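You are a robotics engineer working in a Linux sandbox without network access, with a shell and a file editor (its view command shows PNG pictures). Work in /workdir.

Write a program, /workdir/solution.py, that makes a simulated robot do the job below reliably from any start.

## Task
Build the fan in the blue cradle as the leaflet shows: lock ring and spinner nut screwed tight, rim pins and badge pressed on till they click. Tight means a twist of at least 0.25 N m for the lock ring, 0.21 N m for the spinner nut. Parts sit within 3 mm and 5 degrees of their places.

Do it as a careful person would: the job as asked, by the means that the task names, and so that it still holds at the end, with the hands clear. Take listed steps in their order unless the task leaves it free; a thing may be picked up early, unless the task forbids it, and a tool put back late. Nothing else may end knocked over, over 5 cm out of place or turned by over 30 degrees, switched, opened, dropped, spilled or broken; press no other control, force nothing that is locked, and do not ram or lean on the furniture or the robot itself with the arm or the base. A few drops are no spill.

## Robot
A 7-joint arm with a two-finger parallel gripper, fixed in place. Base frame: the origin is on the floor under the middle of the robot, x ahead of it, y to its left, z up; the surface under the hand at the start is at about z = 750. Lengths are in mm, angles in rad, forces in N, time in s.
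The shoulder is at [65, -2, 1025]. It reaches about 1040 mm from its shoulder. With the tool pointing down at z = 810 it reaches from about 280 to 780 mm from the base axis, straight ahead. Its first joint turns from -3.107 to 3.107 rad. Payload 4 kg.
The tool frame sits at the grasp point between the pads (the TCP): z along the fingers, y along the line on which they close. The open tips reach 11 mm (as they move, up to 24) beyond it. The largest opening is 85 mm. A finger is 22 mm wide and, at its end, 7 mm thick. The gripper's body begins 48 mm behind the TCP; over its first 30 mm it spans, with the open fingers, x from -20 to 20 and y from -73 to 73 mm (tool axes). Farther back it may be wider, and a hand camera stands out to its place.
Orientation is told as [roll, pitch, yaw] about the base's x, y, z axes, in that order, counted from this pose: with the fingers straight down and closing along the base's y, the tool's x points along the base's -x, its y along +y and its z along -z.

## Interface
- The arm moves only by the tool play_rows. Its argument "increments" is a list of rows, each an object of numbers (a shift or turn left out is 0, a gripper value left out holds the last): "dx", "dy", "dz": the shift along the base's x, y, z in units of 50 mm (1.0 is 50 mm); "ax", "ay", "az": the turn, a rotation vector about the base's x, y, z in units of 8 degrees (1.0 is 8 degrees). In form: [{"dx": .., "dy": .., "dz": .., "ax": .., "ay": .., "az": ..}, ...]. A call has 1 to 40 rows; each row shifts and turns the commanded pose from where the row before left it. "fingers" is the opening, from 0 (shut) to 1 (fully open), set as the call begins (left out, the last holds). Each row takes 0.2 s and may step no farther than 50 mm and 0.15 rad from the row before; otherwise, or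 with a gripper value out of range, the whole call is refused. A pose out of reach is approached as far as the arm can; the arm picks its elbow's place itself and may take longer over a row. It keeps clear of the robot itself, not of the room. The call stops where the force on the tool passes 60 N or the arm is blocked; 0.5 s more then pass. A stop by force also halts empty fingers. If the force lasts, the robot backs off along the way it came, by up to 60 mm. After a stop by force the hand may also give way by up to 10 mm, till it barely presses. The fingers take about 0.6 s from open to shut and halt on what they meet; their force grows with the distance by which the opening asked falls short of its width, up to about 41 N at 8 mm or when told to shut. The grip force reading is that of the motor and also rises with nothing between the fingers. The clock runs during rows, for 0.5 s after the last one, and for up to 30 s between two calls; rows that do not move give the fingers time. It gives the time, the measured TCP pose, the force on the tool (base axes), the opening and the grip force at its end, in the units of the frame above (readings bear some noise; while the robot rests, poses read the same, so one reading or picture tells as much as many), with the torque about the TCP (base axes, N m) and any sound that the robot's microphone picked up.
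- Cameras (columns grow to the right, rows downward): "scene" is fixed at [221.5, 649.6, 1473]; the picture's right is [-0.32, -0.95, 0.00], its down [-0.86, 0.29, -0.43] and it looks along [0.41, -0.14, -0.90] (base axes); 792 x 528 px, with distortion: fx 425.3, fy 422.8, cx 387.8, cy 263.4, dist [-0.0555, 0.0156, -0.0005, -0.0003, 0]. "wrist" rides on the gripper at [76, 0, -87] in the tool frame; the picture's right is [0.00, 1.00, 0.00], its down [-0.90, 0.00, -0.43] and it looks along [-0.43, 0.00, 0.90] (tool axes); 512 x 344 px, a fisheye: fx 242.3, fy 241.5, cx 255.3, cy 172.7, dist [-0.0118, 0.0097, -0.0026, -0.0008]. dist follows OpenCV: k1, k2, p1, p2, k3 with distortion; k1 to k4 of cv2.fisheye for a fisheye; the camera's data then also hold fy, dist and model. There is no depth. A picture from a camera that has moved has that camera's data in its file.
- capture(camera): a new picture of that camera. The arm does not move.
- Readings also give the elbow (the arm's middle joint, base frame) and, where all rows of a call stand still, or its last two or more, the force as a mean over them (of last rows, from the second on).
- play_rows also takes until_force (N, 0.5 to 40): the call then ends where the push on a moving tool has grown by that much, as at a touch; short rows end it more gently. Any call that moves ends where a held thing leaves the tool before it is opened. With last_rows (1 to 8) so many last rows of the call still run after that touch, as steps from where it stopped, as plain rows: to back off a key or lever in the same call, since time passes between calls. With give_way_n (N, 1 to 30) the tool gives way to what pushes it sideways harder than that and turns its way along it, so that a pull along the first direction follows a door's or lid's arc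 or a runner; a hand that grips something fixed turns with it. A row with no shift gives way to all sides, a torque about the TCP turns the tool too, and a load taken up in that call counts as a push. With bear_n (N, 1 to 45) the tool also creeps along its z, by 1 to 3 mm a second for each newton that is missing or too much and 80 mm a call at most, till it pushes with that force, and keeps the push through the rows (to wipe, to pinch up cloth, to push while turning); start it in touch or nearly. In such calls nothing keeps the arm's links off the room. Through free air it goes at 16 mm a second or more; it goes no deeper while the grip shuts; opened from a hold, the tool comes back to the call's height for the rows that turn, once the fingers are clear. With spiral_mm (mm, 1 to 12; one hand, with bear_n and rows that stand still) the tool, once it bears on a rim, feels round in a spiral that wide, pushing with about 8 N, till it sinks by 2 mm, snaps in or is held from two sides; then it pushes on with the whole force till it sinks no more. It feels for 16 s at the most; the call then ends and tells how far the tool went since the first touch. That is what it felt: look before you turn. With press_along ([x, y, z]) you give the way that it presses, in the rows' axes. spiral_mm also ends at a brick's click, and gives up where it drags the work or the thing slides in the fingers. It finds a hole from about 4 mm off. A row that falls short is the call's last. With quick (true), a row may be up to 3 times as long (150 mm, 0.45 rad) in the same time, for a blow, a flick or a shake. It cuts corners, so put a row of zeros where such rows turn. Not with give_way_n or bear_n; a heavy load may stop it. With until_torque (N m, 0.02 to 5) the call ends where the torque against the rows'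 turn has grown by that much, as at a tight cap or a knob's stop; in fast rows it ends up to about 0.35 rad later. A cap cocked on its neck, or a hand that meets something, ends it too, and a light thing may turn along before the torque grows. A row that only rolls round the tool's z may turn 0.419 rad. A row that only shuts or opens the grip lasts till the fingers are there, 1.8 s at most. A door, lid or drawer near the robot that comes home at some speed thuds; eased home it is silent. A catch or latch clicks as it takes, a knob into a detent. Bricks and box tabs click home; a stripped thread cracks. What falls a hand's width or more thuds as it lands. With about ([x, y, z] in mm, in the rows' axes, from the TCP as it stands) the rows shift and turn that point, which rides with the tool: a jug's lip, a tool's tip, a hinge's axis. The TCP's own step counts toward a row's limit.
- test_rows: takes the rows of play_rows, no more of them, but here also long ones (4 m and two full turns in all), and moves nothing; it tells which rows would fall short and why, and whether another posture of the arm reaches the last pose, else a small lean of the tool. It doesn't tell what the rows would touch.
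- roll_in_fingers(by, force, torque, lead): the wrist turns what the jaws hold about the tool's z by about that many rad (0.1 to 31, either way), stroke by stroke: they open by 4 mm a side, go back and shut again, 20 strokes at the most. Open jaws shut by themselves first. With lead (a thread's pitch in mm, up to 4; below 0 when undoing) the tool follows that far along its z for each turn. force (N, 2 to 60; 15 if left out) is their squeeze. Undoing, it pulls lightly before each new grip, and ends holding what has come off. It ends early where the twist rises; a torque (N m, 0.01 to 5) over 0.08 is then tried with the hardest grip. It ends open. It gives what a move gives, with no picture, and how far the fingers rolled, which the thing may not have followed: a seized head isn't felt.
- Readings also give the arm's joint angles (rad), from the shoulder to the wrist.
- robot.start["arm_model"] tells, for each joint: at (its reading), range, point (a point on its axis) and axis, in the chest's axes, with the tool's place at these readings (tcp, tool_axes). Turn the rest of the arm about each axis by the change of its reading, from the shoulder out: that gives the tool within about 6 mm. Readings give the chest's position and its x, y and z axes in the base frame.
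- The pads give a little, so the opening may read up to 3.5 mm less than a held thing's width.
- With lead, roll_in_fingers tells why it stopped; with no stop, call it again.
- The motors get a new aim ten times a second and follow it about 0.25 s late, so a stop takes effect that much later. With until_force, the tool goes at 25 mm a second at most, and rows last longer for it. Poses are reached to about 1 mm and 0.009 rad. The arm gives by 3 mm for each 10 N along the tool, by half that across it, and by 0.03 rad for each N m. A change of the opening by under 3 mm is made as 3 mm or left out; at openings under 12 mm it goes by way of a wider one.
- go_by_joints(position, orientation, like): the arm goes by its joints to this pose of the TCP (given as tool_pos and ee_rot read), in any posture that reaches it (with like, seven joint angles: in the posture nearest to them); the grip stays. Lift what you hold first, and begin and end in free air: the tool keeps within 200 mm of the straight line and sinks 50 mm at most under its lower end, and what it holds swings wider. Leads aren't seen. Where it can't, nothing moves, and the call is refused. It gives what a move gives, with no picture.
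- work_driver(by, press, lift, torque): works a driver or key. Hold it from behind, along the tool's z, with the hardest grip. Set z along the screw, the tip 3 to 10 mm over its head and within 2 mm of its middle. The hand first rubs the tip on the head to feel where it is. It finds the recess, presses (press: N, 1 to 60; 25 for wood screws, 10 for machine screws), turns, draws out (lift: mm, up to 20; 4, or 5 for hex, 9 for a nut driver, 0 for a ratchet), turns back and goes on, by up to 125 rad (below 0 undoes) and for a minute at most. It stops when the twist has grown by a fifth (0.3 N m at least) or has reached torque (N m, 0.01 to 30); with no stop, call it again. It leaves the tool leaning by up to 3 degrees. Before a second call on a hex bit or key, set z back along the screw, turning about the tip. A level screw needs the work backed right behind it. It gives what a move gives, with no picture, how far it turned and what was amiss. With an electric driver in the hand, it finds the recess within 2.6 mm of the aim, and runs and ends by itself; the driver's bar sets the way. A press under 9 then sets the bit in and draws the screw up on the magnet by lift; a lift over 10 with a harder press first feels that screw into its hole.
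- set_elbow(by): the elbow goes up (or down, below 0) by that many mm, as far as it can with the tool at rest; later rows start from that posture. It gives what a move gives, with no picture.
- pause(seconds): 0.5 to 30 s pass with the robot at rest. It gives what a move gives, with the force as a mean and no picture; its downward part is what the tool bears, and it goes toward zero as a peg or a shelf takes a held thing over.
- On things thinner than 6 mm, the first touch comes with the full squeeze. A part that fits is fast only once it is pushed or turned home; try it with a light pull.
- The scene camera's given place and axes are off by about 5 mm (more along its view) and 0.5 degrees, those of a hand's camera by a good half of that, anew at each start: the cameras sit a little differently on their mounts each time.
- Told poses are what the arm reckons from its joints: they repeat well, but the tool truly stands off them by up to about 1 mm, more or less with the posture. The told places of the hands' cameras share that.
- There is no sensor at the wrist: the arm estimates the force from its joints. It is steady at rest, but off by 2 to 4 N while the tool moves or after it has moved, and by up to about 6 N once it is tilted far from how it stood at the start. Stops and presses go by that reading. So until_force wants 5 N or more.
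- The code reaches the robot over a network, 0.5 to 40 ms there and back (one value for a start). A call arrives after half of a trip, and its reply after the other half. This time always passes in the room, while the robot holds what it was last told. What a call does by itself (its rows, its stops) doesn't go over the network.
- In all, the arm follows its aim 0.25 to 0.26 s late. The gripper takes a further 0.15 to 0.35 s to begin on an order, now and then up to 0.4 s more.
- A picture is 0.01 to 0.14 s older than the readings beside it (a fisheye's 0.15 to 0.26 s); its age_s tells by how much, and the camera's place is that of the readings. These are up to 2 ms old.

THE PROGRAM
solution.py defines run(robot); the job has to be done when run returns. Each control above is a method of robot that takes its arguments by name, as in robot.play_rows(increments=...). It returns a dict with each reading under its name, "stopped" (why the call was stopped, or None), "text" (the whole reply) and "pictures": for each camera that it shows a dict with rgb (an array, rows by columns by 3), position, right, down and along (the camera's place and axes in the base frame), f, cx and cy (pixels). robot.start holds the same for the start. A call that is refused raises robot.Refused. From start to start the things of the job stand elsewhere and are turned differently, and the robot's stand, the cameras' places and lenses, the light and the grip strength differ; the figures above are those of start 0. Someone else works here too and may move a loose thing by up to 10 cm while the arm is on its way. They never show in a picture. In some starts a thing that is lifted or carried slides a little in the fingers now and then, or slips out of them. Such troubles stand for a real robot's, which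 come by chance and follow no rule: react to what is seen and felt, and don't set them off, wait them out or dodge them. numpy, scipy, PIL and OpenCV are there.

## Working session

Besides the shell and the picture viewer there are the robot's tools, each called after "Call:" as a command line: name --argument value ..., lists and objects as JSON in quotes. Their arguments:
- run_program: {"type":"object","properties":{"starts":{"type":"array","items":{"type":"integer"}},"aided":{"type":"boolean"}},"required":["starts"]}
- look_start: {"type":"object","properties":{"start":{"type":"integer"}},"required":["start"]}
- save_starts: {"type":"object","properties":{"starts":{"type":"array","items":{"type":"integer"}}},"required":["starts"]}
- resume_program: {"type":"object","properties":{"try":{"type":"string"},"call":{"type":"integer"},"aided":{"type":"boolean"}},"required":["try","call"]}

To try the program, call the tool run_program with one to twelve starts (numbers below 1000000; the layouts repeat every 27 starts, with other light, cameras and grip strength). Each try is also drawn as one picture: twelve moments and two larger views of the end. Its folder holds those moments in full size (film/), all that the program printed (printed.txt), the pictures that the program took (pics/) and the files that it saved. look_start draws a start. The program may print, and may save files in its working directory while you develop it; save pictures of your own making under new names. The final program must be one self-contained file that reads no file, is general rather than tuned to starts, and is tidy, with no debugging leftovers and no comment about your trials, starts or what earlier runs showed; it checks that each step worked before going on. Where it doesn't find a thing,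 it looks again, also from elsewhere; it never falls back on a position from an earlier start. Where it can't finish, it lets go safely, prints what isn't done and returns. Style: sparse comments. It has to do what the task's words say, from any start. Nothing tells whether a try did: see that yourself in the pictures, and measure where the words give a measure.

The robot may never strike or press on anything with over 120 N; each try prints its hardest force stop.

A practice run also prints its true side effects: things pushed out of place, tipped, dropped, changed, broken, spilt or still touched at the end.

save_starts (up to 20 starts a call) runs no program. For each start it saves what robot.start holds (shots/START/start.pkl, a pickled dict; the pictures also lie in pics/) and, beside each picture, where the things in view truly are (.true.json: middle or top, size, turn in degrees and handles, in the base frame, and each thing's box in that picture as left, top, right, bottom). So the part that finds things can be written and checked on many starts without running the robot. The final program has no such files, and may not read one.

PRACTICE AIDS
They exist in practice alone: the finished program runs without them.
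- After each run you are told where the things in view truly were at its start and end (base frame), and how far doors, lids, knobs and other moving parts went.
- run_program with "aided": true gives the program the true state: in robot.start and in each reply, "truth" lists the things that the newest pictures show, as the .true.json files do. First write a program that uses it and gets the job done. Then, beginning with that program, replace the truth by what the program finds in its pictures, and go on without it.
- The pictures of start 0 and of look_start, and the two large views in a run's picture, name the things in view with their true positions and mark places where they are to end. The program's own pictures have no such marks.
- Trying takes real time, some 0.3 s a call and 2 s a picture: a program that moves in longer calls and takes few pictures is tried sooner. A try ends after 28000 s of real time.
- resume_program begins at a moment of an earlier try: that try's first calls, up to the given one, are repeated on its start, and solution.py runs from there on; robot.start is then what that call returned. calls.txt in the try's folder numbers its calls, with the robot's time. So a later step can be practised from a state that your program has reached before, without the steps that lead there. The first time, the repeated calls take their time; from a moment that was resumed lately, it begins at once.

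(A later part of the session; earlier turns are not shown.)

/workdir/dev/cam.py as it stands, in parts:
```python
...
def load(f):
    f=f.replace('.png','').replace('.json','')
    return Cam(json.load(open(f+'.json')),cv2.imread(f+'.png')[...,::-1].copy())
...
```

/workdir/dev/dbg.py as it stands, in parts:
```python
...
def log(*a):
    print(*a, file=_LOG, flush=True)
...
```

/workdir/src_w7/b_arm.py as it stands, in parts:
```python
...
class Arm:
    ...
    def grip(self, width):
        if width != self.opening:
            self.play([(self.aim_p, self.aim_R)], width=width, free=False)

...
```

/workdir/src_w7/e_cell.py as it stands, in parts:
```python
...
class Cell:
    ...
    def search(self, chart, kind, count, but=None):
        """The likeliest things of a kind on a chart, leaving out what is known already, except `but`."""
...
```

```bash
cd /workdir && sed -n 1,135p src/d_parts.py
```

```text
# ---------------------------------------------------------------- the parts

PALE, BLACK, GOLD, RUST, HOLE = (1, -0.3, 0), (0.3, -1, -0.8), (1, 0, -0.6), (1, 0, -0.3), (-1, -0.3, 0)
SIXTH = np.pi / 3
LUG_CIRCLE = 114.0


def sixfold(points, mix, **options):
    return [Piece(points @ spin(i * SIXTH).T, mix, **options) for i in range(6)]


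def drum(radius, low, high):
    return radius, radius, radius, low, high


class Kind:
    """A sort of thing.

    pieces: its outlines; bulk: rounded prisms that hold it; marks: its colours as seen from above;
    period: the turn after which it looks the same, if it is not round; pinch: width, height and opening.
    """

    def __init__(self, name, pieces, bulk, marks=(), period=0, pinch=(0, 0, 0)):
        self.name, self.pieces, self.bulk, self.marks = name, pieces, np.array(bulk, float), marks
        self.turns = np.arange(0, max(period, 1), 4) * DEG
        self.width, self.level, self.opening = pinch
        self.radius = np.hypot(*(self.bulk[:, :2] - self.bulk[:, 2:3]).T).max() + self.bulk[:, 2].max()
        self.height = self.bulk[:, 4].max()
        self.middle = self.bulk[0, 3:].mean()
        self.skin = np.vstack([rounded(x, y, r, np.linspace(low, high, int(high - low) // 25 + 2))
                               for x, y, r, low, high in bulk])


MOTOR = Kind(
    "motor",
    [Piece(rounded(27.8, 24.8, 7.8, (0, 60)), (0.6, -1, -0.5)),
     Piece(rings((18.3, 60), (18.3, 63.2), count=6), (1, 1, 1), solid=False, keep=lambda p, n: p[:, 2] < 62),
     Piece(rings((13.6, 63), (13.6, 79)), (1, 1, 1), solid=False, keep=lambda p, n: p[:, 2] > 70, weight=0.4),
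     Piece(rings((4, 79), (4, 126), count=12), None)],
    [(28, 25, 7, 0, 60), drum(14, 60, 79), drum(8, 79, 126)],
    [("dark", around(np.vstack([patch((21, 26), (-18, 18), 60), patch((-20, 20), (20, 23), 60)]), 2), True),
     ("white", disc(7, 12, 75), True)], 180, (27.5, 65, 50))
REAR_GUARD = Kind(
    "rear guard",
    [Piece(rings((36, 0), (36, 4)), BLACK, solid=False),
     Piece(rings((18.2, 1.7), count=6), (-0.3, 1, 0.8), solid=False, weight=2),
     Piece(rings((105.7, 31.5), (105.7, 39.7), count=72), BLACK),
     *sixfold(block((105, 121.8), (-10.6, 10.6), (31.5, 43.5)), BLACK, weight=2)],
    [drum(60, 0, 12), drum(100, 10, 32), drum(122, 31, 41)],
    [("dark", disc(101, 105, 36), True), ("dark", disc(22, 34, 4), True), ("dark", disc(0, 12, 4), False),
     ("dark", around(patch((108, 120), (-8, 8), 40), 6), True)], 60, (6, 30, 26))
RING = Kind(
    "lock ring",
    [Piece(rings((24.5, 0), (24.5, 14)), PALE), Piece(rings((14.05, 14)), HOLE, solid=False)],
    [drum(25, 0, 14)],
    [("white", disc(16, 22, 14), True), ("white", disc(33, 39, 7), False), ("white", disc(0, 4, 14), False)],
    pinch=(49, 2.5, 66))
COLLAR = Kind(
    "shaft collar",
    [Piece(rings((8.7, 10)), GOLD, solid=False), Piece(rings((4.2, 10)), HOLE, solid=False),
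     Piece(rings((8.8, 0), (8.8, 10)), BLACK, solid=False, keep=lambda p, n: p[:, 2] < 1, weight=0.4)],
    [drum(9, 0, 10)],
    [("yellow", disc(5, 8, 10), True), ("yellow", disc(13, 18, 7), False)], pinch=(17.5, 2, 30))
BLADE = np.array([(x, y, 11.7 + 0.2 * y - 0.04 * x) for x, y in (
    (33, 24), (49, 46.5), (60, 50.7), (70, 46.5), (79.5, 36), (86, 20), (87.5, 4.5), (82.5, -13.5), (72, -24.5),
    (58, -27), (41, -22))])
IMPELLER = Kind(
    "impeller",
    [Piece(rings((20.9, 21.8)), RUST, solid=False), Piece(rings((4.2, 21.8)), HOLE, solid=False, weight=3),
     *[Piece(BLADE @ spin(2 * i * SIXTH).T, RUST, solid=False, keep=lambda p, n: norm(p[:, :2]) > 44, weight=0.2)
       for i in range(3)]],
    [drum(90, 0, 22)],
    [("orange", disc(8, 19, 22), True), ("orange", around(patch((50, 78), (-16, 38), 12), 3), True),
     ("orange", around(patch((50, 78), (-9, 9), 12) @ spin(-71 * DEG), 3), False)], 120, (41.5, 12.5, 50))
NUT = Kind(
    "spinner nut", [Piece(rings((14.4, 0), (14.4, 18.3), (11.5, 22)), BLACK)], [drum(15, 0, 22)],
    [("dark", disc(0, 11, 14), True), ("dark", disc(22, 28, 7), False)], pinch=(29.5, 5, 44))
FRONT_GUARD = Kind(
    "front guard",
    [Piece(rings((21.8, 42), (21.8, 57.3)), BLACK), Piece(rings((6.5, 57), (6.5, 64), count=12), None),
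     Piece(rings((105.3, 0), (105.3, 8), count=72), BLACK, solid=False, keep=lambda p, n: p[:, 2] < 1, weight=0.3),
     *sixfold(block((108, 122), (-7.5, 7.5), (4,)), (1, 0, 0), solid=False, weight=2,
              keep=lambda p, n: norm(p[:, :2]) > 111),
     *sixfold(rings((2.65, 4), count=16) + vec(LUG_CIRCLE, 0, 0), (-1, 0, 0), solid=False, weight=2)],
    [drum(122, 0, 4), drum(105.5, 0, 20), drum(92, 20, 36), drum(66, 36, 44), drum(22, 42, 64)],
    [("dark", disc(101, 105, 4), True), ("dark", disc(9, 19, 57), True),
     ("bench", around(patch((109, 120), (-5, 5), 4), 6), False)], 60, (43.5, 46, 64))
PIN = Kind(
    "rim pin",
    [Piece(rings((6.4, 0), (6.4, 10.9), count=24), GOLD),
     Piece(rings((2.4, 0), (2.4, -9.2), (1.3, -10.7), count=12), GOLD, weight=2)],
    [drum(6.5, 0, 11), drum(2.5, -11, 0)],
    [("yellow", disc(0, 5, 7), True), ("yellow", disc(19, 24, 7), False)], pinch=(13, 1.8, 22))
BADGE = Kind(
    "badge",
    [Piece(rings((20.8, 0), (20.8, 9.8), (19.8, 11)), GOLD),
     Piece(rings((13.2, 11)), (1, 0.5, 0), solid=False), Piece(rings((14.8, 11)), (-1, -0.5, 0), solid=False)],
    [drum(21, 0, 11)],
    [("yellow", disc(0, 18, 11), True), ("yellow", disc(26, 32, 7), False)], pinch=(41.5, 2, 58))
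PARTS = {IMPELLER: 1, REAR_GUARD: 1, FRONT_GUARD: 1, MOTOR: 1, BADGE: 1, RING: 1, NUT: 1, COLLAR: 1, PIN: 6}

RACK_AT = vec(-170, 0, 0)
RACK_HOLES = [vec(0, 34 * (i - 2.5), 16) for i in range(6)]
RACK = Kind(
    "rack",
    [Piece(rounded(15.15, 100.1, 5, (16,)), (0, -0.5, 1), solid=False),
     *[Piece(rings((2.4, 0), count=16) + hole, (0, 0, -1), solid=False, weight=3) for hole in RACK_HOLES]],
    [(15.2, 100.2, 5, 0, 16)])
CRADLE = Kind(
    "cradle",
    [Piece(block((-37.35, 37.35), (-40.35, 40.35), (10, 36)), (-1, 0, 1)),
     Piece(rounded(60, 65, 10.7, (0, 10)), PALE, solid=False, keep=lambda p, n: p[:, 2] > 5)],
    [(60, 65, 10, 0, 10), (55, 60, 6, 10, 14), (37.5, 40.5, 1, 10, 36)],
    [("blue", around(np.vstack([patch((29, 35), (-36, 36), 36), patch((-33, 33), (32, 38), 36)]), 2), True),
     ("blue", patch((-11, 11), (-95, 95), 16) + RACK_AT, True), ("white", around(patch((-50, 50), (50, 60), 10), 2), True)],
    360)
LEAFLET = Kind(
    "leaflet", [], [(100, 215, 1, 0, 300)],
    [("white", patch((4, 14), (-200, 200), 10), True), ("bench", patch((-20, -8), (-200, 200), 0), True),
     ("bench", np.vstack([patch((0, 16), (230, 250), 0), patch((0, 16), (-250, -230), 0)]), True)])
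FAN = Kind("fan", [], [drum(60, 0, 82), drum(124, 80, 130), drum(92, 130, 146), drum(66, 146, 180)])


class Thing:
    def __init__(self, kind, p, R):
        self.kind, self.p, self.R = kind, p, R
        self.loose = kind in PARTS

    @property
    def middle(self):
        return self.p + self.kind.middle * self.R[:, 2]

    @property
```

```bash
cd /workdir && ls runs/056_start53 | tr '\n' ' '; grep -E "motor|cradle" runs/056_start53/log.txt | head -12 | cut -c1-220; ls shots | tr '\n' ' '; python - <<'EOF'
import json,glob
for f in glob.glob('/workdir/shots/26/pics/*.true.json')[:2]:
    d=json.load(open(f)); d=d if isinstance(d,list) else d.get('things',d)
    for t in d:
        if 'motor' in t['name'] or 'cradle' in t['name']: print(t)
EOF
for d in runs/052* runs/056*; do echo -n "$(basename $d) "; grep -E "seen motor|fit motor at|^lower\(\[ *0. +0. +10" $d/log.txt | head -4 | sed -E 's/ +/ /g' | cut -c1-90 | tr '\n' ' '; echo -n " feels:"; awk '/>> STEP fit_motor/{f=1} /^lower/{if(f)exit} f&&/until_force.: 8/{n++} END{print n}' $d/log.txt; done
```

```text
calls.txt ck_rack_pins.pkl ck_survey.pkl film film.png log.txt pics printed.txt s01_rim_pin.jpg s02_rim_pin.jpg s03_rim_pin.jpg s04_rim_pin.jpg s05_fit_rim_pin.jpg s06_fit_rack.jpg s07_fit_rim_pin.jpg s08_rim_pin.jpg s09_rim_pin.jpg s10_fit_rim_pin.jpg s11_fit_rack.jpg s12_fit_rim_pin.jpg s13_rim_pin.jpg s14_rim_pin.jpg s15_rim_pin.jpg s16_rim_pin.jpg s17_fit_rim_pin.jpg s18_fit_rack.jpg s19_fit_rim_pin.jpg s20_rim_pin.jpg s21_rim_pin.jpg s22_fit_rim_pin.jpg s23_fit_rack.jpg s24_fit_rim_pin.jpg s25_rim_pin.jpg s26_rim_pin.jpg s27_fit_rim_pin.jpg s28_fit_rack.jpg s29_fit_rim_pin.jpg s30_rim_pin.jpg s31_rim_pin.jpg s32_fit_rim_pin.jpg s33_fit_rack.jpg s34_fit_rim_pin.jpg s35_motor.jpg s36_fit_motor.jpg s37_motor.jpg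 solution.py find_cradle() -> cradle@[420.  340.1 750. ]y0t0 [3.5s]
search(motor 1) -> (motor@[ 123.8 -372.3    0. ]y-249t0) [1.9s]
>> STEP fit_motor t 469.3
plan(motor@[ 123.8 -372.3    0. ]y-249t0 (([ 0.  0. 10.]) ([ 0.  0. 10.]))) -> (grip(side 75 lean 0 cost 0.0) ([ 0.  0. 10.])) [0.0s]
  seen motor@[ 122.9 -372.9    0. ]y-249t0 q0.69 moved [-0.86 -0.68]
plan(motor@[ 122.9 -372.9    0. ]y-249t0 (([ 0.  0. 10.]) ([ 0.  0. 10.]))) -> (grip(side 75 lean 0 cost 0.0) ([ 0.  0. 10.])) [0.0s]
  fit motor at [ 1.1 -0.2 53.7] d[ 1.17 -0.26  0.12] r[-0.06 -0.45  0.31] q0.58 -> s36
   check_hold motor -> True changed 0.8 
   HOLD motor truth-believed (tool) [-0.2  0.2  0.7] tilt 0 vs 0 
fit_motor() TROUBLE the motor did not go into the cradle
search(motor 1 motor@[ 122.6 -373.     0. ]y-248t0) -> (motor@[ 122.1 -375.6    0. ]y-243t0) [0.2s]
seek(motor@[ 122.6 -373.     0. ]y-248t0) -> None [0.3s]
0 1 10 11 12 13 14 15 16 17 18 19 2 20 21 22 23 24 25 26 27 28 29 3 30 31 32 33 34 35 36 37 38 39 4 5 6 7 8 9 {'name': 'fan motor', 'centre': [544.0, -32.0, 813.0], 'size': [56.0, 50.0, 126.0], 'yaw': -69.0, 'tilt': 0, 'foot_top_z': [750.0, 876.0], 'box': [203, 136, 249, 195]}
{'name': 'fan motor', 'centre': [544.0, -32.0, 813.0], 'size': [56.0, 50.0, 126.0], 'yaw': -69.0, 'tilt': 0, 'foot_top_z': [750.0, 876.0], 'box': [422, 130, 445, 174]}
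052_start40  seen motor@[136.8 -1.7 0. ]y-230t0 q0.85 moved [ 0.24 -0.4 ]  fit motor at [-0.9 -0.8 54.1] d[ 0.07 0.34 -0.39] r[ 0.25 -0.03 -0.02] q0.65 -> s32 lower([ 0. 0. 10.] 27) -> True [0.0s]  fit motor at [1.1 1.6 9. ] d[ 0.91 1.75 -0.57] r[ 1.31 -1.13 -0.2 ] q0.68 -> s33  feels:1
052_start41  seen motor@[ 147.9 -363.8 0. ]y17t0 q0.77 moved [-0.21 0.31]  fit motor at [-0.7 0.2 53.2] d[ 0.22 -0.21 -0.94] r[ 0.11 0. -0.06] q0.59 -> s32 lower([ 0. 0. 10.] 27) -> True [0.0s]  fit motor at [ 2.1 -2. 10. ] d[ 1.93 -1.9 0.03] r[-1.91 -1.41 0.17] q0.75 -> s33  feels:1
052_start42  seen motor@[147.4 3.1 0. ]y-239t0 q0.71 moved [-0.57 -0.72]  fit motor at [-0.6 0.6 53.6] d[-0.08 0.14 -0.46] r[-0.02 -0.03 0.03] q0.53 -> s32 lower([ 0. 0. 10.] 27) -> True [0.0s]  fit motor at [ 0.7 -0.8 9.9] d[ 0.32 -0.7 0.08] r[-0.15 -0.53 -0.05] q0.59 -> s33  feels:1
052_start43  seen motor@[ -49.7 -139.4 0. ]y86t0 q0.68 moved [-0.28 0.09]  fit motor at [ 0. 1. 53.3] d[-0.87 -0.05 -0.07] r[-0.03 0.25 0.07] q0.55 -> s32 lower([ 0. 0. 10.] 27) -> True [0.0s]  fit motor at [0.4 1.2 9.1] d[-0.07 1.76 -0.91] r[ 0.8 -0.49 0.17] q0.62 -> s33  feels:1
052_start44  seen motor@[ 167.1 -397.6 0. ]y36t0 q0.84 moved [-0.31 -0.32]  fit motor at [ 0.1 -0.5 53.9] d[-0.03 0.18 -0.28] r[ 0.14 0.03 -0.02] q0.62 -> s32 lower([ 0. 0. 10.] 27) -> True [0.0s]  fit motor at [-0. 0.6 10.2] d[-0.18 1.08 0.26] r[ 0.38 0.72 -0.01] q0.63 -> s33  feels:1
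052_start45  seen motor@[107.2 -93.5 0. ]y-249t0 q0.61 moved [-0.35 -0.66]  fit motor at [-1.3 -0.2 53.6] d[-0.41 0.01 -0.95] r[-0.05 0.12 0.04] q0.49 -> s32 lower([ 0. 0. 10.] 27) -> True [0.0s]  fit motor at [-0.2 -0.3 8.9] d[-0.66 0.31 -1.44] r[ 0.18 0.51 -0.4 ] q0.62 -> s33  feels:1
052_start46  seen motor@[ 91.5 -379.7 0. ]y-258t0 q0.86 moved [ 0.37 -0.91]  fit motor at [-1.9 0.6 55.1] d[1.01 0.77 1.96] r[ 0.08 -0.44 0.26] q0.31 -> s32 lower([ 0. 0. 10.] 27) -> True [0.0s]  fit motor at [0.3 0.7 9.5] d[ 0.38 0.94 -0.48] r[ 0.44 -0.09 0.52] q0.60 -> s33  feels:1
052_start47  seen motor@[ 83.5 -132.5 0. ]y5t0 q0.68 moved [-0.51 -0.32]  fit motor at [ 0.3 -0.6 52.9] d[ 0.11 0.19 -0.98] r[ 0.05 -0.02 0.05] q0.59 -> s30 lower([ 0. 0. 10.] 27) -> True [0.0s]  fit motor at [0.8 1.2 9.2] d[ 0.37 0.68 -0.81] r[ 1.12 -0.35 -0.34] q0.65 -> s31  feels:1
056_start48  seen motor@[-115. 44.3 0. ]y19t0 q0.53 moved [-0.16 0.28]  fit motor at [-0. -1.1 53.9] d[-0.74 -0.21 0.6 ] r[-0.16 0.2 0.21] q0.55 -> s36 lower([ 0. 0. 10.] 27) -> True [0.0s]  fit motor at [2. 2.2 9.9] d[1.5 2.21 0.13] r[ 1.98 -2.14 -0.29] q0.69 -> s37  feels:1
056_start49  seen motor@[ 178.5 -364.9 0. ]y-211t0 q0.82 moved [-0.15 -0.71]  fit motor at [-0.3 -0.3 53.6] d[-0.67 0.13 -0.39] r[0.12 0.24 0.22] q0.60 -> s32 lower([ 0. 0. 10.] 27) -> True [0.0s]  fit motor at [0.2 0.4 9.3] d[ 0.06 0.52 -0.74] r[ 0.15 -0.02 0.39] q0.63 -> s33  feels:1
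056_start50  seen motor@[ -25.2 -228.1 0. ]y-247t0 q0.68 moved [ 0.37 -0.07]  fit motor at [ 0.5 0. 54. ] d[-0.43 -0.1 -0.14] r[-0.04 0.05 0.03] q0.60 -> s36 lower([ 0. 0. 10.] 27) -> True [0.0s]  fit motor at [1.1 1.8 9.4] d[ 0.74 1.19 -0.68] r[ 1.29 -0.99 -0.04] q0.68 -> s37  feels:1
056_start51  seen motor@[131.3 -97.4 0. ]y42t0 q0.79 moved [-0.44 -0.48]  fit motor at [ 0.4 -0.2 52.5] d[ 0.2 -0.06 -1.93] r[ 0.06 0.04 -0.02] q0.59 -> s33 lower([ 0. 0. 10.] 27) -> True [0.0s]  fit motor at [0.8 1.6 9.3] d[ 0.85 1.16 -0.89] r[ 1.78 -0.51 -0.28] q0.67 -> s34  feels:1
056_start52  seen motor@[ -62.7 -105.3 0. ]y-269t0 q0.60 moved [-0.14 0.05]  fit motor at [ 0.3 -0. 53.1] d[ 0.15 0.14 -0.4 ] r[ 0.13 -0.19 -0.05] q0.46 -> s35 lower([ 0. 0. 10.] 27) -> True [0.0s]  fit motor at [ 0.5 -0.8 8.7] d[ 0.34 -0.61 -0.94] r[-0.89 -0.23 -0.8 ] q0.65 -> s36  feels:1
056_start53  seen motor@[ 122.9 -372.9 0. ]y-249t0 q0.69 moved [-0.86 -0.68]  fit motor at [ 1.1 -0.2 53.7] d[ 1.17 -0.26 0.12] r[-0.06 -0.45 0.31] q0.58 -> s36 lower([ 0. 0. 10.] 27) -> False [0.1s]  seen motor@[ 122. -376.2 0. ]y-243t0 q0.78 moved [-0.04 -0.59]  feels:13
056_start58  seen motor@[ 40.8 -129.8 0. ]y-225t0 q0.78 moved [-0.2 0.18]  fit motor at [-0.3 -0. 54.8] d[0.29 0.1 1.14] r[ 0.14 -0.19 -0.01] q0.52 -> s34 lower([ 0. 0. 10.] 27) -> True [0.0s]  fit motor at [1.4 1.5 9.1] d[ 1.03 1.54 -1.07] r[ 1.28 -0.86 -0.36] q0.75 -> s35  feels:1
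056_start62  seen motor@[ 214.3 -404.9 0. ]y-201t0 q0.75 moved [-0.21 -0.34]  seen motor@[ 95.5 -170.3 0. ]y-201t0 q0.68 moved [ 0.25 -0.21]  fit motor at [-0.3 0.4 54. ] d[-0.63 -0.16 0.13] r[-0.06 0.1 0.03] q0.52 -> s35 lower([ 0. 0. 10.] 27) -> True [0.0s]  feels:1
056_start64  seen motor@[ 126.7 -143.8 0. ]y-226t0 q0.67 moved [ 0.09 -0.98]  fit motor at [-0.5 1.5 53.2] d[-0.62 0.88 -0.23] r[0.28 0.12 0.11] q0.52 -> s34 lower([ 0. 0. 10.] 27) -> True [0.0s]  fit motor at [ 0.7 -0.6 9.1] d[ 1.2 -0.32 -1.02] r[-1.5 -1.21 -0.17] q0.69 -> s35  feels:1
056_start65  seen motor@[ 137.6 -105. 0. ]y6t0 q0.62 moved [-0.12 -0.95]  fit motor at [-0.3 -0.7 53.8] d[ 0.2 -0.28 -0.09] r[ 0.02 -0.18 0.05] q0.49 -> s33 lower([ 0. 0. 10.] 27) -> True [0.0s]  fit motor at [ 1.9 -0. 9.3] d[ 1.42 -0.1 -0.55] r[ 0.36 -1.75 -0.1 ] q0.69 -> s34  feels:1
056_start66  seen motor@[ -96.9 -123.8 0. ]y4t0 q0.71 moved [-0.05 -0.32]  fit motor at [-0.5 -0.2 52.8] d[-0.13 0.38 -0.84] r[ 0.17 -0.01 0.19] q0.66 -> s34 lower([ 0. 0. 10.] 27) -> True [0.0s]  fit motor at [0.7 1.5 9.4] d[ 1.07 1.24 -0.52] r[ 0.84 -0.77 0.43] q0.65 -> s35  feels:1
```

View /workdir/runs/056_start53/s36_fit_motor.jpg

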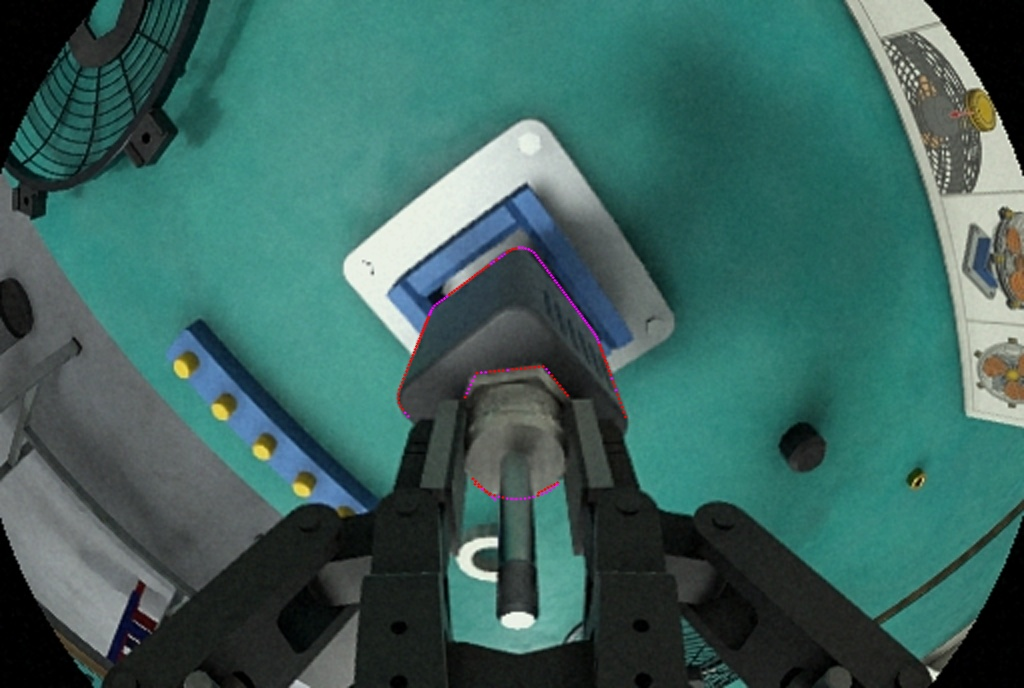

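```bash
cd /workdir && sed -n 135,216p src/d_parts.py; sed -n '/^def solve/,/^class Chart/p' src/c_view.py; awk '/>> STEP fit_motor/{f=1} f' runs/056_start53/log.txt | sed -E 's/ +/ /g; s/ m\[[^]]*\]//' | cut -c1-170 | sed -n '65,92p'
```

```text
    @property
    def yaw(self):
        return bearing(self.R[:, 1]) - np.pi / 2

    @property
    def tilt(self):
        return np.arccos(np.clip(self.R[2, 2], -1, 1))

    def distance(self, points):
        local = ((points - self.p) @ self.R)[:, None]
        half, radius, (low, high) = self.kind.bulk[:, :2], self.kind.bulk[:, 2], self.kind.bulk[:, 3:].T
        q = np.abs(local[..., :2]) - half + radius[:, None]
        aside = norm(np.maximum(q, 0)) + np.minimum(q.max(-1), 0) - radius
        above = np.maximum(low - local[..., 2], local[..., 2] - high)
        return (np.hypot(np.maximum(aside, 0), np.maximum(above, 0)) + np.minimum(np.maximum(aside, above), 0)).min(1)


def resting(kind, spot, yaw, tilt=0.0):
    """The pose of a thing on the bench with its middle over `spot` and its foot tipped toward `yaw`."""
    R = spin(yaw) @ turn([0, -tilt, 0])
    return vec((spot - kind.middle * R[:, 2])[:2], BENCH - (kind.skin @ R[2]).min()), R


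def fit_resting(views, kind, spot, yaw, tilt=0.0):
    """Fits a thing that lies on the bench; gives the fit's quality and the thing."""
    def pose(x):
        return resting(kind, spot + vec(x[:2], 0), yaw + x[2], tilt + x[3])

    slack = [4, 4, 0.2 * (len(kind.turns) > 1 or np.sin(tilt) > 0.02), 0.12 * (abs(wrap(tilt, np.pi / 2)) > 0.02)]
    x, quality = solve(lambda x: [(view, kind.pieces, *pose(x)) for view in views], slack, (6, 4, 3, 2, 2))
    return quality, Thing(kind, *pose(x))


def recognise(views, kind, spot, yaw, propped=False):
    """The best of the ways in which a thing may lie at a spot; a pin may be propped up on a neighbour."""
    def worth(found):
        quality, thing = found
        if kind is not PIN:
            return quality
        return quality + np.mean([view.overlap(kind.pieces, thing.p, thing.R, "yellow") for view in views])

    def best(stances):
        return max((fit_resting(views, kind, spot, *stance) for stance in stances), key=worth)

    if kind is not PIN:
        return best([(yaw + a * DEG,) for a in ((-12, 0, 12, 78, 90, 102) if kind is MOTOR else (0,))])
    flat = best([(a * DEG, np.pi / 2) for a in range(0, 360, 30)])
    yaw = flat[1].yaw
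    raised = best([(yaw, np.pi)] + [(yaw + a, 115 * DEG) for a in (-0.3, 0, 0.3) if propped])
    return raised if worth(raised) > worth(flat) + 0.08 and raised[1].tilt > 100 * DEG else flat


def loft(*sections):
    """Points on a solid given by rectangles (x0, x1, y0, y1, z)."""
    points = []
    for a, b in zip(sections, sections[1:]):
        for x0, x1, y0, y1, z in np.linspace(a, b, int(abs(a[4] - b[4])) // 12 + 2):
            xs, ys = np.linspace(x0, x1, int(x1 - x0) // 7 + 2), np.linspace(y0, y1, int(y1 - y0) // 12 + 2)
            points += [block(xs, (y0, y1) if points else ys, (z,)), block((x0, x1), ys, (z,))]
    return np.unique(np.vstack(points), axis=0)


HAND_BODY = np.vstack([
    loft((-20, 20, -20, 20, -48), (-28, 28, -34, 34, -78)), loft((66, 97, -17, 17, -79), (40, 99, -20, 20, -120)),
    loft((35, 82, -46, 46, -132), (35, 82, -46, 46, -167)), loft((-59, -30, -21, 21, -79), (-59, -30, -21, 21, -121)),
    rings(*((39 if z > -160 else 50, z) for z in range(-85, -370, -25)), count=16)])


@functools.lru_cache(maxsize=None)
def hand_skin(width):
    """Points all over the hand, in tool axes."""
    gap, tip = width / 2, tip_reach(width)
    finger = loft((-11, 11, gap, gap + 8, tip), (-11, 11, gap, gap + 13, tip - 12), (-11, 11, gap, gap + 15, tip - 37),
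                  (-20, 20, gap + 1, gap + 31, tip - 42), (-20, 20, 15, 58 + 0.35 * gap, -66), (-20, 20, 15, 60, -85))
    return np.vstack([finger, finger * [1, -1, 1], HAND_BODY])


def pinch(spot, side, lean, width):
    """The tool's pose with the pads' lowest edge at `spot`, shut on something that wide."""
    R = attitude(side, lean)
    edge = vec(-np.clip(lean / 0.06, -9, 9), 0, tip_reach(width))
    return spot - R @ edge + UP * (11 - abs(edge[0])) * abs(np.sin(lean)), R
def solve(scene, slack, reaches):
    """Finds the values x, each within about its slack, for which scene(x) fits the pictures.

    scene(x) lists (view, pieces, p, R). Also gives the share of the outlines that was found.
    """
    slack = vec(slack)
    x = np.zeros(len(slack))
    free = np.flatnonzero(slack)

    def misses(x):
        return np.concatenate([((view.project(m[:, :3] @ R.T + p) - m[:, 3:5]) * m[:, 5:7]).sum(1)
                               for (view, _, p, R), m in zip(scene(x), matches)])

    for reach in reaches:
        matches = [edge_matches(*item, reach) for item in scene(x)]
        sure, weight = np.vstack(matches)[:, 7:].T
        if len(sure) < 8:
            return x, 0.0
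        miss = misses(x)
        slopes = np.stack([(misses(x + 1e-3 * slack * (np.arange(len(x)) == i)) - miss) / 1e-3 for i in free], 1)
        step = np.zeros(len(free))
        for scale in (0.7 * reach, 0.35 * reach, 0.2 * reach):
            w = 2 * sure * weight / (1 + ((miss + slopes @ step) / max(scale, 0.4)) ** 2) ** 2
            step = -np.linalg.solve(slopes.T * w @ slopes + np.eye(len(free)), slopes.T * w @ miss + x[free] / slack[free])
        x[free] += step * slack[free]
    return x, float(np.average(sure * (np.abs(misses(x)) < 0.9), weights=weight))


def fit(views, pieces, p, R, slack, reaches=(6, 4, 3, 2, 2), axes=np.eye(3), pivot=None):
    """Fits a thing's pose; slack gives three shifts and three turns along `axes`."""
    pivot = p if pivot is None else pivot

    def pose(x):
        swing = turn(axes @ x[3:])
        return pivot + axes @ x[:3] + swing @ (p - pivot), swing @ R

    x, quality = solve(lambda x: [(view, pieces, *pose(x)) for view in views], slack, reaches)
    return (*pose(x), quality)


class Chart:
lay_down() -> None [0.0s]
 #343 play1 {'fingers': 1.0} t549.7 p[543.5, -32.5, 880.5] f[0.61, 0.01, 0.82] q[-0.1, 0.6, -0.0] w85.1 g0.1 
 #344 play21 t554.5 p[519.2, -11.8, 958.7] f[0.7, -1.5, 3.2] q[0.7, 0.3, 0.6] w85.1 g0.0 
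 #345 set_ {'by': 200} t555.3 p[519.1, -11.7, 958.7] f[0.6, -1.4, 3.3] q[0.7, 0.3, 0.6] w85.1 g0.2 out of reach, approached as far as the arm can: row 1
 #348 play14 t559.7 p[516.3, -48.3, 959.1] f[0.7, -1.7, 0.4] q[-0.3, 0.3, 0.0] w85.1 g0.1 
search(motor 1 motor@[ 122.6 -373. 0. ]y-248t0) -> (motor@[ 122.1 -375.6 0. ]y-243t0) [0.2s]
seek(motor@[ 122.6 -373. 0. ]y-248t0) -> None [0.3s]
recover() -> None [0.4s]
>> STEP fit_motor t 560.7
plan(motor@[ 122.1 -375.6 0. ]y-243t0 (([ 0. 0. 10.]) ([ 0. 0. 10.]))) -> (grip(side 15 lean 0 cost 0.0) ([ 0. 0. 10.])) [0.0s]
 #351 play1 {'fingers': 0.59} t562.3 p[516.9, -48.1, 959.2] f[1.19, -1.91, 0.94] q[-0.3, 0.3, 0.0] w49.9 g0.1 
 #352 play8 t564.4 p[543.7, -35.3, 878.5] f[0.9, 0.6, 1.0] q[0.0, 0.6, 0.2] w49.9 g0.0 
 seen motor@[ 122. -376.2 0. ]y-243t0 q0.78 moved [-0.04 -0.59]
plan(motor@[ 122. -376.2 0. ]y-243t0 (([ 0. 0. 10.]) ([ 0. 0. 10.]))) -> (grip(side 15 lean 0 cost 0.0) ([ 0. 0. 10.])) [0.0s]
 #355 play1 t566.3 p[543.0, -35.5, 860.3] f[-1.3, 0.9, 1.3] q[0.0, 0.6, 0.2] w49.9 g0.0 
 #356 play8 {'until_force': 7} t568.4 p[543.1, -35.0, 838.5] f[0.2, 0.5, 1.0] q[0.0, 0.6, 0.2] w49.9 g0.1 
 #357 play1 {'fingers': 0.0} t569.7 p[544.0, -35.1, 839.0] f[-0.3, 0.5, 0.93] q[0.0, 0.6, 0.2] w26.9 g46.7 
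 #358 play3 t570.8 p[543.8, -35.1, 878.7] f[-0.4, 0.7, -3.9] q[0.1, 0.6, 0.2] w26.9 g45.6 
 #359 play11 t572.6 p[518.0, 175.4, 893.3] f[-1.3, 1.3, 3.3] q[0.5, 0.6, 0.3] w0.0 g37.7 stopped in row 7: the held thing left the tool; the commanded pose is now the mea
fit_motor() TROUBLE stopped on the way (stopped in row 7: the held thing left the tool; the commanded pose is now the measured one)
 #361 play1 {'fingers': 0.34} t574.8 p[518.0, 175.5, 893.4] f[-1.24, 0.76, 3.41] q[0.5, 0.6, 0.3] w28.8 g0.0 
 #362 play1 {'fingers': 0.59} t575.9 p[518.0, 175.5, 893.4] f[-1.23, 0.76, 3.43] q[0.5, 0.6, 0.3] w49.9 g0.0 
 #363 play1 t576.6 p[518.0, 175.5, 893.4] f[-1.22, 0.75, 3.44] q[0.5, 0.6, 0.3] w49.9 g0.1 
 #364 play5 {'until_force': 12} t578.1 p[517.7, 175.6, 913.9] f[-0.8, 0.4, 0.3] q[0.5, 0.6, 0.3] w49.9 g0.1 
 #365 play1 {'fingers': 1.0} t579.2 p[517.9, 175.7, 912.9] f[-0.85, 0.72, 0.09] q[0.5, 0.6, 0.3] w84.8 g0.1 
 #366 play8 t581.3 p[487.4, 182.8, 959.1] f[1.7, -0.4, 0.0] q[1.0, 0.3, 0.5] w84.8 g0.0 
 #369 play14 t585.7 p[499.4, 149.0, 958.6] f[2.0, 0.1, 2.5] q[0.0, 0.3, -0.1] w84.8 g0.1 
search(motor 1 motor@[ 96.5 -165.6 54.4]y-257t0) -> () [0.4s]
```

```bash
cd /workdir && cat > dev/slips.py <<'EOF'
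import sys,glob,re
for pre in sys.argv[1:]:
  for f in sorted(glob.glob(f'runs/{pre}*/log.txt')):
    L=open(f).read().split('\n'); grip=None; n=0
    for i,l in enumerate(L):
        m=re.search(r"#\d+ play1 \{'fingers': 0.0\} t([\d.]+) p\[([^\]]*)\].* w([\d.]+)",l)
        if m and float(m[3])>3: grip=(float(m[1]),[float(x) for x in m[2].split(',')],m[3]); n+=1
        if 'left the tool' in l and '#' in l:
            m=re.search(r" t([\d.]+) p\[([^\]]*)\]",l); p=[float(x) for x in m[2].split(',')]
            sk=[k for k in L[i:i+60] if k.startswith('search') and not k.split('->')[1].strip().startswith('()')][:1]
            d=sum((a-b)**2 for a,b in zip(p[:2],grip[1][:2]))**.5
            print(f[5:16],'grip#',n,'w',grip[2],'dt %.1f'%(float(m[1])-grip[0]),'dxy %.0f dz %.0f'%(d,p[2]-grip[1][2]),re.sub(r' +',' ',sk[0])[:130] if sk else 'NOT FOUND')
EOF
python dev/slips.py 04 05 | head -50
```

```text
043_start30 grip# 2 w 12.0 dt 1.5 dxy 1 dz 5 NOT FOUND
047_start30 grip# 39 w 12.3 dt 20.9 dxy 68 dz 2 NOT FOUND
052_start42 grip# 25 w 12.4 dt 4.7 dxy 200 dz 192 search(rim pin 1 rim pin@[ 17.6 -3.2 207.4]y-39t0) -> (rim pin@[-175.6 -215.4 6.5]y-212t90) [1.2s]
055_start44 grip# 4 w 12.4 dt 3.4 dxy 8 dz 40 search(rim pin 1 rim pin@[ 106. -180.8 46.5]y-123t90) -> (rim pin@[ 120.2 -174.3 11. ]y-209t180) [0.2s]
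056_start50 grip# 18 w 8.8 dt 2.6 dxy 26 dz 152 search(rear guard 1 rear guard@[-79.7 261.3 151.8]y8t0) -> (rear guard@[-68.6 238. 0. ]y13t0) [0.3s]
056_start53 grip# 16 w 26.9 dt 2.9 dxy 212 dz 54 NOT FOUND
056_start58 grip# 18 w 17.6 dt 2.4 dxy 37 dz 153 search(shaft collar 1 shaft collar@[ 83.3 -159.1 152.6]y5t0) -> (shaft collar@[ 60.8 -173.8 0. ]y0t0) [0.0s]
056_start62 grip# 17 w 29.9 dt 2.5 dxy 113 dz 30 search(spinner nut 1 spinner nut@[ 94.6 -170.4 29.8]y0t0) -> (spinner nut@[ 111.5 -120.9 0. ]y0t0) [0.0s]
056_start62 grip# 19 w 6.4 dt 2.7 dxy 78 dz 152 search(rear guard 1 rear guard@[-24.6 255.9 152.2]y31t0) -> (rear guard@[-48.7 236.9 0. ]y24t0) [0.3s]
056_start65 grip# 2 w 12.4 dt 5.0 dxy 104 dz 70 search(rim pin 1 rim pin@[-109.2 -114. 69.2]y-35t62) -> (rim pin@[-106.1 -120. 6.5]y-114t90) [0.3s]
056_start65 grip# 14 w 12.4 dt 7.0 dxy 148 dz 47 search(rim pin 1 rim pin@[-170.6 -50.7 42.7]y-45t0) -> (rim pin@[321.1 614.7 6.5]y31t90) [0.5s]
```

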